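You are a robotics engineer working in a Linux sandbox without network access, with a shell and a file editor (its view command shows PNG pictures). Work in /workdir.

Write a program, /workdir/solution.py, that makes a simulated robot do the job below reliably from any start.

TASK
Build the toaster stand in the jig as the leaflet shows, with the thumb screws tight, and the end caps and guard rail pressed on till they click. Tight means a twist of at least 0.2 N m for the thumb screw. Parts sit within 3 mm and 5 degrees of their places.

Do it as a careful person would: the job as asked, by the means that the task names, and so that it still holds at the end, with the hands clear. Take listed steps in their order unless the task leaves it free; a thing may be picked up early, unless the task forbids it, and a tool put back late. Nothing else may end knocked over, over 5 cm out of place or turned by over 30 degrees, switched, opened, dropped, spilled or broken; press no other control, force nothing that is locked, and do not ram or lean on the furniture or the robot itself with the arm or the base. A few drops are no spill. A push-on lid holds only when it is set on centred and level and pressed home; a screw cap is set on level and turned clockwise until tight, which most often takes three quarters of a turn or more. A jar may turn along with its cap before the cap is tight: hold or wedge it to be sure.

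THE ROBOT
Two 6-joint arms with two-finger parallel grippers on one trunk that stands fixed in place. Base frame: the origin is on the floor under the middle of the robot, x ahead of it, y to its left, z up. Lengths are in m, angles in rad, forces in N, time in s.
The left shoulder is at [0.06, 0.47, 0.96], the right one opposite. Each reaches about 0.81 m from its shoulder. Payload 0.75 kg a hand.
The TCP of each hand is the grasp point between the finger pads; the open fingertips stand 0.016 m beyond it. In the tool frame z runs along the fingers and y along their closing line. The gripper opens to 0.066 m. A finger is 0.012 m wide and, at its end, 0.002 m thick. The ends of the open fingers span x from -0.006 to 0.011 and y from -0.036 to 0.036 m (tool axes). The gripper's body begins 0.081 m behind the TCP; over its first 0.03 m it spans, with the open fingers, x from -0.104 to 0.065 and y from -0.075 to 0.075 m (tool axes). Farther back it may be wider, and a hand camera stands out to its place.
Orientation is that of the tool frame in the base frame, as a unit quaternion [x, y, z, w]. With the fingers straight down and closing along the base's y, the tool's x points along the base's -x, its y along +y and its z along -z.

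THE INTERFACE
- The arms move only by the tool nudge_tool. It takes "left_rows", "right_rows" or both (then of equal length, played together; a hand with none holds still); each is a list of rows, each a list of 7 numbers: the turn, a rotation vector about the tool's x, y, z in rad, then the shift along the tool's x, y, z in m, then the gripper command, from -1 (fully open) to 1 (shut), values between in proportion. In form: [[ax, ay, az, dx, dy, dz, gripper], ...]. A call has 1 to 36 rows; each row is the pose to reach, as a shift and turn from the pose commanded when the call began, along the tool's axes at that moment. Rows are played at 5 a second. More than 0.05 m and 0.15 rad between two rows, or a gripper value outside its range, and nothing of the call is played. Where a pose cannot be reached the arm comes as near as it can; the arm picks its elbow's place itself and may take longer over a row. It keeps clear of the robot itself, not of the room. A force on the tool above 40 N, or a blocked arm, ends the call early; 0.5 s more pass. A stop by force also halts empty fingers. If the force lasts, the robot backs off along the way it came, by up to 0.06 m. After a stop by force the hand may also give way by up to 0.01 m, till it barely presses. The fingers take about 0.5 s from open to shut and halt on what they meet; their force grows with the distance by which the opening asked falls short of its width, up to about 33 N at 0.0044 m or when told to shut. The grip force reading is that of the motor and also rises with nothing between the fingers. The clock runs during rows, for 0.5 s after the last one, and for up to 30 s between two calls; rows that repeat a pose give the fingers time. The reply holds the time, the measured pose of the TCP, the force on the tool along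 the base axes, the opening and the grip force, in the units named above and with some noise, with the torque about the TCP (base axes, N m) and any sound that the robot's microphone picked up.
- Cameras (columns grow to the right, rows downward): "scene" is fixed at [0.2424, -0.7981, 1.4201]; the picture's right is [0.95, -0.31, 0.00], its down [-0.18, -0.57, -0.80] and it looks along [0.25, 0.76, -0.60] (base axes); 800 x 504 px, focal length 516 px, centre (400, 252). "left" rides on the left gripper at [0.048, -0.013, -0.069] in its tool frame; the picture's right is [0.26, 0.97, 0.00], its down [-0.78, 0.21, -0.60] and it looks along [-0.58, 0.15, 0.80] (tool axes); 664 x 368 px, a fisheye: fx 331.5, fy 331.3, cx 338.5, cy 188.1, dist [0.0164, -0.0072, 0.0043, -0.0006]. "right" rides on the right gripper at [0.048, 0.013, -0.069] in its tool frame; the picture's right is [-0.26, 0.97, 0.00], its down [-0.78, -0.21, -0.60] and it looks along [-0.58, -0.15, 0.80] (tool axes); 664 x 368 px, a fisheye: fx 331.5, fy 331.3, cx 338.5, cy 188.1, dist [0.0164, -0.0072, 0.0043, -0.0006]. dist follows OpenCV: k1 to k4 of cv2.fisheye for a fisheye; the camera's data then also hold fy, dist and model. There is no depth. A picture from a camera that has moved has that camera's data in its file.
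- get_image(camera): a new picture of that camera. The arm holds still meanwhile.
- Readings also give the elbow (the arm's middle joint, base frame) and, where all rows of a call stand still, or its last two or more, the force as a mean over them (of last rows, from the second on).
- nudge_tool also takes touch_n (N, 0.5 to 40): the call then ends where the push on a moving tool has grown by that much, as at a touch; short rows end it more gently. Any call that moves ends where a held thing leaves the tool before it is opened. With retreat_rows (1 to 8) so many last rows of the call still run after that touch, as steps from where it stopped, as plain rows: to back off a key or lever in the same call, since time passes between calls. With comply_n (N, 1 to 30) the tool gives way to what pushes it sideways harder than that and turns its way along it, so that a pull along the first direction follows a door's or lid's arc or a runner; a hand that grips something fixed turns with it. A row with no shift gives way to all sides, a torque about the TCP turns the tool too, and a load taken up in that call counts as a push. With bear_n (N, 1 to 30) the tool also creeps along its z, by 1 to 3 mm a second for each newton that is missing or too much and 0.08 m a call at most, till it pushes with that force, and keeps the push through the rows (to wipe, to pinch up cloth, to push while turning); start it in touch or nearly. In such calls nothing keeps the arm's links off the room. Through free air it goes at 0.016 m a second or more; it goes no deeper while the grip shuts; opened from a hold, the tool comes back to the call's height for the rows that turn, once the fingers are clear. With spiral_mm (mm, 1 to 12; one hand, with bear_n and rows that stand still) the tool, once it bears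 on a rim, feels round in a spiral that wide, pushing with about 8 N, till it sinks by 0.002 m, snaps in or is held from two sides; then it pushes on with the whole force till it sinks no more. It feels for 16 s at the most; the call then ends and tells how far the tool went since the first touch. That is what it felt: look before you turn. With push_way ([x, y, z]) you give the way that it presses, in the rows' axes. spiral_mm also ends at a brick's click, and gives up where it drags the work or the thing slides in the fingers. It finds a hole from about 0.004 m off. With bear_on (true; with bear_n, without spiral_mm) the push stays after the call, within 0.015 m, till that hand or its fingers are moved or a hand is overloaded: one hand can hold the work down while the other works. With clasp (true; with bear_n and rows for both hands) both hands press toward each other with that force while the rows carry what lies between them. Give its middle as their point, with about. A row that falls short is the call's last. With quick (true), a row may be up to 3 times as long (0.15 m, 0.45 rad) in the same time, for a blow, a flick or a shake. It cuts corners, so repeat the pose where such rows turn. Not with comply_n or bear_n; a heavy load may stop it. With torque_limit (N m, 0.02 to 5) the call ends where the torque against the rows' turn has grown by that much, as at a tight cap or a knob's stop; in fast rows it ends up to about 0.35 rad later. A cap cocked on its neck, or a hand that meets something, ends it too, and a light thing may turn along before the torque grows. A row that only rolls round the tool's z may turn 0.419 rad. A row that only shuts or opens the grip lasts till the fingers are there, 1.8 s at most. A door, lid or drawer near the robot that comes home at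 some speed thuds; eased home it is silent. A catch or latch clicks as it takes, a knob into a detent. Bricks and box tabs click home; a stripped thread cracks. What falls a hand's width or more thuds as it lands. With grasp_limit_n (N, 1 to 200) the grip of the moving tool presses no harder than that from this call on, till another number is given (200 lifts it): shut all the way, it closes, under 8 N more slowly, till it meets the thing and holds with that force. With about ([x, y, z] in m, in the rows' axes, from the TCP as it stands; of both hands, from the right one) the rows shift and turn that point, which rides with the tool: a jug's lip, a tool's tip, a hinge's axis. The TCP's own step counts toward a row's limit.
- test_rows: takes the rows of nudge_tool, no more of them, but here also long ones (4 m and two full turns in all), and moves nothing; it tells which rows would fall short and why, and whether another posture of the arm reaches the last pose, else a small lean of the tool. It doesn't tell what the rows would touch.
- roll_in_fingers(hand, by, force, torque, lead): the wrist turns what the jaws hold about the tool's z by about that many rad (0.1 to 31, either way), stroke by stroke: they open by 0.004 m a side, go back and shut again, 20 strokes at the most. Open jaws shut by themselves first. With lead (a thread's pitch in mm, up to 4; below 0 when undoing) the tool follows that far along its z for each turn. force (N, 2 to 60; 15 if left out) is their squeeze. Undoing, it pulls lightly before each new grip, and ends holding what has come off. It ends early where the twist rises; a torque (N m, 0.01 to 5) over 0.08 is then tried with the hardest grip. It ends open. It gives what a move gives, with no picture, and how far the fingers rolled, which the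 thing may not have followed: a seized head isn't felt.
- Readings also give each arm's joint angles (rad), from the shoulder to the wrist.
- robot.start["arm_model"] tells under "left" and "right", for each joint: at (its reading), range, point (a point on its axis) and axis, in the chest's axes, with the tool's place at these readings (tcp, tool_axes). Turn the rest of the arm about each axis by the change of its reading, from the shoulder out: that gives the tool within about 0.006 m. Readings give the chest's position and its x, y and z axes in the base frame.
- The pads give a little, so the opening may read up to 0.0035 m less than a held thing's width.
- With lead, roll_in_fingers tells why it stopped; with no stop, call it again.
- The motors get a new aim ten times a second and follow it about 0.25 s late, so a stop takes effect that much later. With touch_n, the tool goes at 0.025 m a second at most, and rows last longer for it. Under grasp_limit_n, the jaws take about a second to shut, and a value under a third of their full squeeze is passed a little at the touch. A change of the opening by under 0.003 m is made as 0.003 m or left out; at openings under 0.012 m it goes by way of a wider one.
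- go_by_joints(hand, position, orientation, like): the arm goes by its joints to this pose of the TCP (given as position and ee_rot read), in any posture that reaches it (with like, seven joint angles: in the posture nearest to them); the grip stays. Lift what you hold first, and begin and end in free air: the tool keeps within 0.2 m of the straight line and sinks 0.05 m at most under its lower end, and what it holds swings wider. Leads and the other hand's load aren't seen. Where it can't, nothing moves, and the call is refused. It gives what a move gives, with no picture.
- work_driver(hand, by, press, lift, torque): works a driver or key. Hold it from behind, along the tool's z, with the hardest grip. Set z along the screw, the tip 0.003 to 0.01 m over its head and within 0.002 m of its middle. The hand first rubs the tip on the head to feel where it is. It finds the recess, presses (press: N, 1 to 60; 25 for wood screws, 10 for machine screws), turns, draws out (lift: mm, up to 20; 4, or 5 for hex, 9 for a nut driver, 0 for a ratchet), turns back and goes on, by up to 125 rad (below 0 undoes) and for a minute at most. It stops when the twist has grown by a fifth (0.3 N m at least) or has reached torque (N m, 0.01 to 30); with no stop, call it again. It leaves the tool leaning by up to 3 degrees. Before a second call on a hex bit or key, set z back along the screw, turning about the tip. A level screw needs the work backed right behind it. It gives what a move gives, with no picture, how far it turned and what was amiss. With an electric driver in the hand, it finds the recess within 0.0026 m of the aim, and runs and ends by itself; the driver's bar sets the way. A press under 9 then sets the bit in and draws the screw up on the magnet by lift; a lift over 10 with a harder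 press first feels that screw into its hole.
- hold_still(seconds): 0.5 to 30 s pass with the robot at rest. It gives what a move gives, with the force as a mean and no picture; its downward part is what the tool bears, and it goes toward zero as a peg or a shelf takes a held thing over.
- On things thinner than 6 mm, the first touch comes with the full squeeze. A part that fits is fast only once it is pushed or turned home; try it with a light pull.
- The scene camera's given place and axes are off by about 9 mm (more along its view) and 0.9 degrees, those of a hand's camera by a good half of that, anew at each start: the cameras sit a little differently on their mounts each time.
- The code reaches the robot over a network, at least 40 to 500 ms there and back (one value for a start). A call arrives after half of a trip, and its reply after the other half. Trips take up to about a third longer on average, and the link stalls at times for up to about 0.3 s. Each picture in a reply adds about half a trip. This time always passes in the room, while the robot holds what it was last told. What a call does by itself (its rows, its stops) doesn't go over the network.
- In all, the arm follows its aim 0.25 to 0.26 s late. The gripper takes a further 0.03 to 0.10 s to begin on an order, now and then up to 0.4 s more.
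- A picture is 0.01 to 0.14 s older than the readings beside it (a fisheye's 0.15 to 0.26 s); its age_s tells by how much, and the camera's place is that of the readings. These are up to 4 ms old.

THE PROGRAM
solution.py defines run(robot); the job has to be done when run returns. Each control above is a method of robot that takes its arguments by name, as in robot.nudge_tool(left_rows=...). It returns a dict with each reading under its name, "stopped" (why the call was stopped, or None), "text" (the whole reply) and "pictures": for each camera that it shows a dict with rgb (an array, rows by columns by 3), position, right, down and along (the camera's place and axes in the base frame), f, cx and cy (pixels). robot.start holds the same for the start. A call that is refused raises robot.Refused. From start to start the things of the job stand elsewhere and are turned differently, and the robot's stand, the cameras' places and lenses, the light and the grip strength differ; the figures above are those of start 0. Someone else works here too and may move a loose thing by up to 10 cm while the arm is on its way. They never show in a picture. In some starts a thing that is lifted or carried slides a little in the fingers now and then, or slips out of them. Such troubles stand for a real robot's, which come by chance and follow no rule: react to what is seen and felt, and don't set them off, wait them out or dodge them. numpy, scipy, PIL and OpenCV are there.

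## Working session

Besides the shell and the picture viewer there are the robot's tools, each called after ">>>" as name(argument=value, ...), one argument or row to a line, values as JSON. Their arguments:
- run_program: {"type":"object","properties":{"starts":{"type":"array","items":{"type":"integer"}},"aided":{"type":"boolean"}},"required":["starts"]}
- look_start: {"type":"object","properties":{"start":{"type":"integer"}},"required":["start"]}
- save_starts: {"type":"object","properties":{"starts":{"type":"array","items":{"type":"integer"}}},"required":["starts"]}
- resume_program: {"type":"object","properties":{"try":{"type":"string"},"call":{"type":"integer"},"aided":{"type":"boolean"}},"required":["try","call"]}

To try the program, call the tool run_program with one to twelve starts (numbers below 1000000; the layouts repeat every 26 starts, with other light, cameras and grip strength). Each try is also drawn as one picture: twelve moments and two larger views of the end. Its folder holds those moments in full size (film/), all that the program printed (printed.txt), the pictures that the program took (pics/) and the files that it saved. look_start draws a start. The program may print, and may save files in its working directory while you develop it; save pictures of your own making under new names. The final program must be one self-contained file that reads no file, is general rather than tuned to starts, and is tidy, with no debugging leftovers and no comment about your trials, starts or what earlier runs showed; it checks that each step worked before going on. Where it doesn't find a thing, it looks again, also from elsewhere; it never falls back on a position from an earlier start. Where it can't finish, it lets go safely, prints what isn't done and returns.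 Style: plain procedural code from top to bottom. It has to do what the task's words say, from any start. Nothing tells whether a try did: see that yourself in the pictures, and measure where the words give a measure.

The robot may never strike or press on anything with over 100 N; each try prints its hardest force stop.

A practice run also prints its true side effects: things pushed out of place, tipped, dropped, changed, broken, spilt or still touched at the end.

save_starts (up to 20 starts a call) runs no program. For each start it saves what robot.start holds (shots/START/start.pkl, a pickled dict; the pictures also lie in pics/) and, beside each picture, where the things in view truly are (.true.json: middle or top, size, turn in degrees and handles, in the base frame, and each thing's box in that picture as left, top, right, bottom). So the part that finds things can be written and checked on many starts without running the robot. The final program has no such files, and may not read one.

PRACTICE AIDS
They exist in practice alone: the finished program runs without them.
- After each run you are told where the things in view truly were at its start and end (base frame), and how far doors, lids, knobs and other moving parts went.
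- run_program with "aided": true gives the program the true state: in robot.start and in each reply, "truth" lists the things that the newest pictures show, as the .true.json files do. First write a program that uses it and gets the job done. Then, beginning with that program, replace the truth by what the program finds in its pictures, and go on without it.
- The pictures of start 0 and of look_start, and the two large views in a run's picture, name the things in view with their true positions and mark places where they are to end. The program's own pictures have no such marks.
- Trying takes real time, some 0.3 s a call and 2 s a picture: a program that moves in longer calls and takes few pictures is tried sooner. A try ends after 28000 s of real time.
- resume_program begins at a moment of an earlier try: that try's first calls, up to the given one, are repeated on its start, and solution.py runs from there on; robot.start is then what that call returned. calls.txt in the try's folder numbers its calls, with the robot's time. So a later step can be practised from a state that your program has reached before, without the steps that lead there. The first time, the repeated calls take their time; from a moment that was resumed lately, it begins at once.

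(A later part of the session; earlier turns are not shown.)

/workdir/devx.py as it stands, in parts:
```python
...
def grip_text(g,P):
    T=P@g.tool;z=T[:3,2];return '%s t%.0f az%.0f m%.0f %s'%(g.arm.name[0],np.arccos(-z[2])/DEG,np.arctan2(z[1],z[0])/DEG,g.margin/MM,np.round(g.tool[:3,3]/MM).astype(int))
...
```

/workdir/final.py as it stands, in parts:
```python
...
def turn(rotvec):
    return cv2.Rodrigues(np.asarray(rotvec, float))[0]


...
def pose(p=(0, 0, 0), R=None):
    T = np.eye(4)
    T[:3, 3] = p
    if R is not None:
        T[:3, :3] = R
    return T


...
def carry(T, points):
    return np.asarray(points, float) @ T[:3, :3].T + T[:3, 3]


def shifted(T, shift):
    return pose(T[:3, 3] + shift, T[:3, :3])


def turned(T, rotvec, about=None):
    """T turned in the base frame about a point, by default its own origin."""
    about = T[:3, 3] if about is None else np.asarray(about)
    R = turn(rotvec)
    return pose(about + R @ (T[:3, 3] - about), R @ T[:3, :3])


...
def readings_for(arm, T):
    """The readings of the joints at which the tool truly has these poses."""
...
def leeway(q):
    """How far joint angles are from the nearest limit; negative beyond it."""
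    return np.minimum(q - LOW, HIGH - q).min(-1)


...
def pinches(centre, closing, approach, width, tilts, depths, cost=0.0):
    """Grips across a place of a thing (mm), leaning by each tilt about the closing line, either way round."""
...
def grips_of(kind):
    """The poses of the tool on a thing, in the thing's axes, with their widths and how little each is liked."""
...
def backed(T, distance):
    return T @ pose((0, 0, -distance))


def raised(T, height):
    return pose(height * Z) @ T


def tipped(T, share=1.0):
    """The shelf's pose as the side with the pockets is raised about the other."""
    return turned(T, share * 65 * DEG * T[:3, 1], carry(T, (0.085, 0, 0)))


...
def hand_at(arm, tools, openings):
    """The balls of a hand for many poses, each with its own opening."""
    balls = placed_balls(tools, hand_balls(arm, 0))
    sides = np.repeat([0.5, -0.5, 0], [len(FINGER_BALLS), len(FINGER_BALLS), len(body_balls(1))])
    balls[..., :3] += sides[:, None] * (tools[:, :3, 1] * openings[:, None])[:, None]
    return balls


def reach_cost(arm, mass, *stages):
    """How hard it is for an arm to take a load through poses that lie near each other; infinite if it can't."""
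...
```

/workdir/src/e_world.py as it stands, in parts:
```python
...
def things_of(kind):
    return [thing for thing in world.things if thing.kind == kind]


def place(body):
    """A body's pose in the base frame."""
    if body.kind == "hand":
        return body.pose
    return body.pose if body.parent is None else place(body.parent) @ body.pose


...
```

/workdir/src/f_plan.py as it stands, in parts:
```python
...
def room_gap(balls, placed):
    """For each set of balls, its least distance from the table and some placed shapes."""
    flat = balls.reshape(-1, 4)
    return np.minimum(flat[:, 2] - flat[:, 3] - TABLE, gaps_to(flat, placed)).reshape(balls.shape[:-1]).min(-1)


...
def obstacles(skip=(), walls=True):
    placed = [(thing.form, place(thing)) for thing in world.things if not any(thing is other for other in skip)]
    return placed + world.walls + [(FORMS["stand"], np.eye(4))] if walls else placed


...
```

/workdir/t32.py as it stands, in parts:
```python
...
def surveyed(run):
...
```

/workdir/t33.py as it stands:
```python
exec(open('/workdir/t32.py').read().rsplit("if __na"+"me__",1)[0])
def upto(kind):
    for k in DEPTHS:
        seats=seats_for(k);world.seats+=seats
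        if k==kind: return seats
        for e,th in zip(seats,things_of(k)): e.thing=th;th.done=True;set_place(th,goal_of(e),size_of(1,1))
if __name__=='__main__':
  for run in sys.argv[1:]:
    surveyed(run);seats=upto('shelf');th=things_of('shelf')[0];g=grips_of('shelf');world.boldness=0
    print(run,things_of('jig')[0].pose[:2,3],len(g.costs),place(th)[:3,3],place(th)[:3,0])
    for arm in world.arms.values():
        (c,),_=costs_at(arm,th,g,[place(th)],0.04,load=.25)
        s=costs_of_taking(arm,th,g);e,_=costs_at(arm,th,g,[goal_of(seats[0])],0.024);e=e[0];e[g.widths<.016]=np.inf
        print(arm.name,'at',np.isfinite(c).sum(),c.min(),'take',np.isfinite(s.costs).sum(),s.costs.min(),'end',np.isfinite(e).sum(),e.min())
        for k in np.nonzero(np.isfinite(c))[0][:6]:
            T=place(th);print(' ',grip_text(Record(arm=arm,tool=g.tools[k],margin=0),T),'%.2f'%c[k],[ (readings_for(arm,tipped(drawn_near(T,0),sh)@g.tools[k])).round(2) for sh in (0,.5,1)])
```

```bash
cd /workdir; cat > t34.py <<'E'
exec(open('/workdir/t33.py').read().rsplit("if __na"+"me__",1)[0])
np.set_printoptions(precision=2)
for run in sys.argv[1:]:
    surveyed(run);seats=upto('shelf');th=things_of('shelf')[0];g=grips_of('shelf');world.boldness=0;T=place(th);arm=world.arms['left']
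    print(run,things_of('jig')[0].pose[:2,3],T[:3,3],th.mass)
    tools=T@g.tools;r=reach_cost(arm,.25,tools,raised(tools,.04),backed(tools,.04))
    pl=obstacles([th]);gap=room_gap(hand_at(arm,tools,g.widths+.01),pl);gap2=np.min([room_gap(hand_at(arm,x,g.widths+.01),pl) for x in (raised(tools,.04),raised(tools,.02),backed(tools,.04))],0)
    for k in range(len(r)):
        if g.widths[k]<.016: print(' ',grip_text(Record(arm=arm,tool=g.tools[k],margin=0),T),'camx %.1f r %.2f gap %.0f %.0f'%(tools[k][0,0],r[k],gap[k]*1e3,gap2[k]*1e3),readings_for(arm,tools[k]))
E
python t34.py 033_start79  2>&1 | tail -40; grep -n "MASS" src/*.py | head -3; grep -h "shelf" runs/032_start6[0-9]/log.txt | grep -v find | cut -c1-170 | head -40
```

```text
033_start79 [ 0.55 -0.04] [0.47 0.28 0.76] 0.5
  l t0 az-122 m0 [-97   3  22] camx 1.0 r 0.00 gap -2 -2 [ 0.6   0.72  1.43  0.05  0.96 -2.53]
  l t0 az-122 m0 [-97  -3  22] camx -1.0 r 0.00 gap -1 -2 [0.59 0.74 1.4  0.05 0.97 0.6 ]
  l t30 az0 m0 [-97   7  20] camx 0.9 r 0.18 gap 3 3 [ 0.75  0.58  1.83 -0.8   0.44 -1.66]
  l t15 az-0 m0 [-97   5  22] camx 1.0 r 0.00 gap -2 -2 [ 0.67  0.62  1.65 -0.21  0.64 -2.27]
  l t15 az-0 m0 [-97  -1  23] camx -1.0 r 0.00 gap -1 -2 [ 0.66  0.63  1.63 -0.2   0.65  0.86]
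  l t0 az-122 m0 [-97   3  23] camx 1.0 r 0.00 gap -2 -2 [ 0.6   0.72  1.43  0.05  0.96 -2.53]
  l t0 az-122 m0 [-97  -3  23] camx -1.0 r 0.00 gap -1 -2 [0.59 0.74 1.4  0.05 0.97 0.6 ]
  l t15 az-179 m0 [-97   1  23] camx 1.0 r 0.01 gap 12 -2 [ 0.54  0.88  1.14  0.19  1.32 -2.63]
  l t15 az-179 m0 [-97  -5  22] camx -1.0 r 0.02 gap 14 -2 [0.54 0.9  1.1  0.19 1.33 0.5 ]
  l t30 az-179 m0 [-97  -7  20] camx -0.9 r inf gap 18 -2 [0.49 1.15 0.68 0.31 1.74 0.5 ]
  l t45 az0 m0 [-97   4  23] camx -0.7 r 0.10 gap 18 19 [ 0.82  0.6   1.95 -1.52  0.52  2.23]
  l t30 az0 m0 [-97   7  21] camx 0.9 r 0.17 gap 3 3 [ 0.75  0.58  1.83 -0.8   0.44 -1.67]
  l t30 az0 m0 [-97   2  24] camx -0.9 r 0.17 gap 0 0 [ 0.74  0.58  1.82 -0.77  0.45  1.44]
  l t15 az-0 m0 [-97   5  23] camx 1.0 r 0.00 gap -2 -2 [ 0.67  0.62  1.65 -0.21  0.64 -2.27]
  l t15 az-0 m0 [-97  -1  24] camx -1.0 r 0.00 gap -1 -2 [ 0.66  0.63  1.63 -0.2   0.66  0.86]
  l t0 az-122 m0 [-97   3  24] camx 1.0 r 0.00 gap -2 -2 [ 0.6   0.72  1.42  0.05  0.96 -2.53]
  l t0 az-122 m0 [-97  -3  24] camx -1.0 r 0.00 gap -1 -2 [0.59 0.73 1.4  0.05 0.98 0.6 ]
  l t15 az-179 m0 [-97   1  24] camx 1.0 r 0.01 gap 12 -2 [ 0.54  0.88  1.14  0.19  1.32 -2.63]
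  l t15 az-179 m0 [-97  -5  23] camx -1.0 r 0.02 gap 13 -2 [0.54 0.9  1.1  0.19 1.33 0.51]
  l t30 az-179 m0 [-97  -2  24] camx 0.9 r inf gap 18 -2 [ 0.5   1.11  0.74  0.31  1.72 -2.65]
  l t30 az-179 m0 [-97  -7  21] camx -0.9 r inf gap 19 -2 [0.49 1.14 0.68 0.31 1.74 0.5 ]
  l t45 az-179 m0 [-97  -4  23] camx 0.7 r inf gap 17 -1 [ 0.46  1.43 -0.11  0.47  2.16 -2.54]
src/e_world.py:8:MASSES = {"frame": 0.3, "brace": 0.1, "shelf": 0.5, "rail": 0.05}
src/e_world.py:26:    thing = Record(kind=kind, form=FORMS[kind], pose=T, parent=None, mass=MASSES.get(kind, 0.02), done=False, lodged=False,
344 809/81 CK shelf
344 809/81 FAILED shelf
406 1107/59 CK shelf
406 1108/60 PLAN shelf 6 hand over 11.00 l t45 az0 m9 [-97   4  23] -> r t90 az0 m9 [-83 -28   9] shelf
408 1110/60 pre-grasp shelf 6 (0.83 489) 
415 1123/60 CK shelf
415 1123/61 PLAN shelf 6 hand over 8.69 l t45 az-14 m5 [-98   5  24] -> r t90 az-0 m9 [-83 -28   9] shelf
423 1146/62 pre-grasp shelf 6 (0.97 346) 
432 1159/62 CK shelf
432 1159/62 PLAN shelf 6 direct 2.18 r t87 az43 m5 [-82 -27   8] -> r t87 az0 m9 [-82 -27   8] shelf
445 1184/63 DONE shelf True
484 1319/101 CK shelf
484 1319/102 PLAN shelf 6 hand over 9.75 l t45 az2 m9 [-97   4  23] -> r t90 az-1 m9 [-83 -28   9] shelf
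486 1323/102 pre-grasp shelf 6 (0.83 460) 
495 1338/102 CK shelf
495 1338/102 PLAN shelf 6 hand over 8.42 l t45 az-4 m5 [-98   5  24] -> r t90 az-1 m9 [-83 -28   9] shelf
502 1363/104 pre-grasp shelf 6 (0.94 355) 
511 1379/104 CK shelf
511 1379/104 PLAN shelf 6 direct 1.74 r t87 az38 m5 [-83 -26   8] -> r t88 az-0 m9 [-83 -26   8] shelf
554 1535/107 CK shelf
554 1535/107 PLAN shelf 6 direct 0.82 r t85 az1 m5 [-80 -26   9] -> r t85 az1 m9 [-80 -26   9] shelf
602 1703/109 CK shelf
602 1703/109 PLAN shelf 6 direct 0.77 r t85 az4 m5 [-78 -27   9] -> r t86 az4 m9 [-78 -27   9] shelf
652 1900/112 CK shelf
652 1900/112 PLAN shelf 6 direct 0.72 r t86 az6 m5 [-76 -26   8] -> r t86 az5 m9 [-76 -26   8] shelf
698 2064/114 CK shelf
698 2064/114 PLAN shelf 6 direct 0.69 r t86 az7 m5 [-74 -25   8] -> r t86 az7 m9 [-74 -25   8] shelf
504 1408/72 CK shelf
504 1408/72 PLAN shelf 6 hand over 10.62 l t45 az-0 m9 [-97   4  23] -> r t90 az0 m9 [-83 -28   9] shelf
506 1412/72 pre-grasp shelf 6 (0.86 456) 
514 1426/73 CK shelf
514 1426/73 PLAN shelf 6 hand over 8.72 l t46 az-11 m5 [-97   6  27] -> r t90 az0 m9 [-83 -28   9] shelf
525 1445/75 CK shelf
525 1445/75 PLAN shelf 27 hand over 10.28 l t45 az-13 m9 [-97   4  23] -> r t90 az0 m9 [-83 -28   9] shelf
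527 1449/75 pre-grasp shelf 27 (0.84 451) 
534 1458/76 CK shelf
534 1459/76 PLAN shelf 27 hand over 8.53 l t45 az-13 m5 [-98   6  24] -> r t90 az0 m9 [-83 -28   9] shelf
542 1485/77 pre-grasp shelf 27 (0.90 385) 
552 1498/77 CK shelf
552 1498/77 PLAN shelf 27 direct 2.05 r t87 az40 m5 [-82 -28   8] -> r t87 az1 m9 [-82 -28   8] shelf
```

```bash
cd /workdir; cat > t35.py <<'E'
exec(open('/workdir/t33.py').read().rsplit("if __na"+"me__",1)[0])
np.set_printoptions(precision=2)
surveyed('033_start79');seats=upto('shelf');th=things_of('shelf')[0];arm=world.arms['left'];world.boldness=0
arm.errors[:]=0
base={t.name:place(t).copy() for t in world.things};J=things_of('jig')[0].pose[:3,3].copy();world.walls=[]
for t in world.things: t.parent=None
for jx,jy in ((553,-40),(553,-140),(553,-240),(603,-40),(603,-140),(603,-240),(653,-140),(653,-190)):
    for t in world.things: t.pose=shifted(base[t.name],np.array([jx*MM,jy*MM,J[2]])-J)
    T=th.pose;pl=obstacles([th]);print('---',jx,jy)
    for tilt in (-15,0,10,20,30,35,40,45):
        line=''
        for sx,sy,yaw in ((0,0,0),(0,0,-15),(0,20,0),(-25,20,0),(-45,20,0)):
          best=None
          for tool,w,c in pinches((-97.3,0,14),X,-Z,14.6,[tilt*(1 if (T[:3,:3]@turn(X*.3)@-Z)[0]>0 else -1)],[9]):
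            S=shifted(T,np.array([sx,sy,0])*MM);tl=(S@tool)[None]
            gap=min(room_gap(hand_at(arm,x,np.array([w+.01])),pl)[0] for x in (tl,backed(tl,.02),backed(tl,.04)))
            P=np.array([turned(tipped(S,s),min(1,2*s)*yaw*DEG*Z,carry(S,(.085,.09,0))) for s in np.linspace(0,1,14)]);P=np.vstack([P,raised(P[-1:],.04)])
            q=readings_for(arm,P@tool);lee=leeway(q).min();jump=np.abs(np.diff(q,axis=0)).max()
            r=(min(lee,.3) if jump<1 else -9,gap,q[:,4].min(),q[0,2],q[-1,2])
            if best is None or r>best: best=r
          line+=' | l%5.2f g%3.0f q5 %.2f q3 %.1f %.1f'%(best[0],best[1]*1e3,*best[2:]) if best[0]>0 else ' | '+' '*30
        if line.strip(' |'): print('%3d'%tilt,line)
E
python t35.py
```

```text
--- 553 -40
-15  | l 0.30 g -1 q5 1.28 q3 1.1 1.5 | l 0.30 g -1 q5 1.30 q3 1.1 1.4 | l 0.30 g 18 q5 1.27 q3 1.1 1.5 | l 0.30 g 18 q5 1.21 q3 1.3 1.6 | l 0.30 g 18 q5 1.17 q3 1.4 1.7
  0  | l 0.30 g -1 q5 0.91 q3 1.4 1.8 | l 0.30 g -1 q5 0.93 q3 1.4 1.6 | l 0.30 g 18 q5 0.91 q3 1.4 1.8 | l 0.30 g 19 q5 0.85 q3 1.5 1.9 | l 0.30 g 19 q5 0.82 q3 1.6 2.0
 10  | l 0.30 g -2 q5 0.66 q3 1.5 1.9 | l 0.30 g -2 q5 0.67 q3 1.5 1.8 | l 0.30 g 18 q5 0.65 q3 1.6 1.9 | l 0.30 g 18 q5 0.61 q3 1.7 2.0 | l 0.30 g 18 q5 0.57 q3 1.8 2.1
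 20  | l 0.25 g -2 q5 0.40 q3 1.7 2.1 | l 0.27 g -2 q5 0.42 q3 1.7 2.0 | l 0.25 g 18 q5 0.40 q3 1.7 2.1 | l 0.21 g 18 q5 0.36 q3 1.8 2.2 | l 0.17 g 18 q5 0.32 q3 1.9 2.3
 30  |                                | l 0.00 g  0 q5 0.15 q3 1.8 2.1 |                                |                                |                               
--- 553 -140
-15  |                                |                                | l 0.07 g 18 q5 1.27 q3 0.6 1.5 | l 0.20 g 18 q5 1.21 q3 0.8 1.6 | l 0.28 g 18 q5 1.17 q3 1.0 1.7
  0  | l 0.26 g -1 q5 0.90 q3 0.9 1.7 | l 0.26 g -1 q5 0.99 q3 0.9 1.6 | l 0.30 g 18 q5 0.90 q3 1.0 1.8 | l 0.30 g 19 q5 0.85 q3 1.2 1.9 | l 0.30 g 19 q5 0.81 q3 1.3 2.0
 10  | l 0.30 g -2 q5 0.64 q3 1.1 1.9 | l 0.30 g -2 q5 0.73 q3 1.1 1.8 | l 0.30 g 18 q5 0.65 q3 1.2 1.9 | l 0.30 g 18 q5 0.60 q3 1.3 2.0 | l 0.30 g 18 q5 0.56 q3 1.4 2.1
 20  | l 0.24 g -2 q5 0.39 q3 1.3 2.0 | l 0.30 g -2 q5 0.47 q3 1.3 1.9 | l 0.24 g 18 q5 0.39 q3 1.4 2.1 | l 0.20 g 18 q5 0.35 q3 1.5 2.2 | l 0.16 g 18 q5 0.31 q3 1.5 2.2
 30  |                                | l 0.06 g  0 q5 0.21 q3 1.4 2.1 |                                |                                |                               
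--- 553 -240
  0  |                                |                                |                                |                                | l 0.08 g 19 q5 0.78 q3 0.5 1.8
 10  |                                |                                |                                | l 0.15 g 18 q5 0.57 q3 0.7 1.9 | l 0.22 g 18 q5 0.53 q3 0.8 2.0
 20  | l 0.06 g -2 q5 0.36 q3 0.5 1.9 | l 0.06 g -2 q5 0.52 q3 0.5 1.8 | l 0.17 g 18 q5 0.37 q3 0.8 1.9 | l 0.17 g 18 q5 0.32 q3 0.9 2.0 | l 0.13 g 18 q5 0.28 q3 1.0 2.1
 30  |                                | l 0.11 g  0 q5 0.26 q3 0.8 1.9 |                                |                                |                               
--- 603 -40
-15  | l 0.10 g -1 q5 1.42 q3 0.6 1.2 | l 0.10 g -1 q5 1.45 q3 0.6 1.0 | l 0.16 g 18 q5 1.42 q3 0.7 1.2 | l 0.28 g 18 q5 1.34 q3 1.0 1.4 | l 0.30 g 18 q5 1.29 q3 1.1 1.5
  0  | l 0.30 g -1 q5 1.02 q3 1.1 1.5 | l 0.30 g -1 q5 1.05 q3 1.1 1.4 | l 0.30 g 18 q5 1.02 q3 1.2 1.5 | l 0.30 g 19 q5 0.96 q3 1.3 1.7 | l 0.30 g 19 q5 0.92 q3 1.4 1.8
 10  | l 0.30 g -2 q5 0.76 q3 1.3 1.7 | l 0.30 g -2 q5 0.78 q3 1.3 1.6 | l 0.30 g 18 q5 0.76 q3 1.4 1.7 | l 0.30 g 18 q5 0.70 q3 1.5 1.8 | l 0.30 g 18 q5 0.66 q3 1.6 1.9
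 20  | l 0.30 g -2 q5 0.49 q3 1.5 1.9 | l 0.30 g -2 q5 0.51 q3 1.5 1.8 | l 0.30 g 18 q5 0.49 q3 1.5 1.9 | l 0.29 g 18 q5 0.44 q3 1.6 2.0 | l 0.26 g 18 q5 0.41 q3 1.7 2.1
 30  | l 0.08 g  0 q5 0.23 q3 1.6 2.0 | l 0.09 g  0 q5 0.24 q3 1.6 1.9 | l 0.08 g 17 q5 0.23 q3 1.7 2.0 | l 0.03 g 17 q5 0.18 q3 1.8 2.1 |                               
--- 603 -140
-15  |                                |                                |                                |                                | l 0.03 g 18 q5 1.28 q3 0.5 1.5
  0  |                                |                                | l 0.11 g 18 q5 1.01 q3 0.6 1.5 | l 0.23 g 19 q5 0.96 q3 0.8 1.6 | l 0.30 g 19 q5 0.91 q3 1.0 1.7
 10  | l 0.20 g -2 q5 0.75 q3 0.8 1.7 | l 0.20 g -2 q5 0.84 q3 0.8 1.5 | l 0.27 g 18 q5 0.75 q3 0.9 1.7 | l 0.30 g 18 q5 0.70 q3 1.1 1.8 | l 0.30 g 18 q5 0.66 q3 1.2 1.9
 20  | l 0.30 g -2 q5 0.48 q3 1.0 1.8 | l 0.30 g -2 q5 0.57 q3 1.0 1.7 | l 0.30 g 18 q5 0.49 q3 1.1 1.9 | l 0.29 g 18 q5 0.44 q3 1.3 2.0 | l 0.25 g 18 q5 0.40 q3 1.4 2.0
 30  | l 0.07 g  0 q5 0.22 q3 1.2 2.0 | l 0.15 g  0 q5 0.30 q3 1.2 1.9 | l 0.07 g 17 q5 0.22 q3 1.3 2.0 | l 0.03 g 17 q5 0.18 q3 1.4 2.1 |                               
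 35  |                                | l 0.02 g  5 q5 0.17 q3 1.3 1.9 |                                |                                |                               
--- 603 -240
 20  |                                |                                |                                | l 0.07 g 18 q5 0.41 q3 0.6 1.8 | l 0.16 g 18 q5 0.38 q3 0.7 1.9
 30  |                                |                                | l 0.05 g 17 q5 0.20 q3 0.6 1.8 | l 0.01 g 17 q5 0.16 q3 0.8 1.9 |                               
 35  |                                | l 0.01 g  5 q5 0.23 q3 0.5 1.8 |                                |                                |                               
--- 653 -140
  0  |                                |                                |                                |                                | l 0.07 g 19 q5 1.03 q3 0.5 1.5
 10  |                                |                                |                                | l 0.17 g 18 q5 0.81 q3 0.7 1.6 | l 0.25 g 18 q5 0.76 q3 0.9 1.7
 20  | l 0.12 g -2 q5 0.59 q3 0.7 1.6 | l 0.12 g -2 q5 0.69 q3 0.7 1.5 | l 0.20 g 18 q5 0.60 q3 0.8 1.6 | l 0.29 g 18 q5 0.54 q3 1.0 1.7 | l 0.30 g 18 q5 0.50 q3 1.1 1.8
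 30  | l 0.18 g  0 q5 0.33 q3 0.9 1.8 | l 0.23 g  0 q5 0.41 q3 0.9 1.6 | l 0.17 g 17 q5 0.32 q3 1.1 1.8 | l 0.12 g 17 q5 0.27 q3 1.2 1.9 | l 0.08 g 17 q5 0.23 q3 1.3 2.0
 35  | l 0.04 g  5 q5 0.19 q3 1.0 1.8 | l 0.12 g  5 q5 0.27 q3 1.0 1.7 | l 0.04 g 17 q5 0.19 q3 1.1 1.8 |                                |                               
--- 653 -190
 20  |                                |                                |                                | l 0.10 g 18 q5 0.53 q3 0.6 1.7 | l 0.19 g 18 q5 0.49 q3 0.8 1.8
 30  |                                |                                | l 0.12 g 17 q5 0.32 q3 0.7 1.7 | l 0.11 g 17 q5 0.26 q3 0.9 1.8 | l 0.07 g 17 q5 0.22 q3 1.0 1.9
 35  | l 0.04 g  5 q5 0.19 q3 0.7 1.7 | l 0.07 g  5 q5 0.31 q3 0.7 1.6 | l 0.03 g 17 q5 0.18 q3 0.8 1.8 |                                |                               
 40  |                                | l 0.02 g 12 q5 0.17 q3 0.8 1.7 |                                |                                |                               
```

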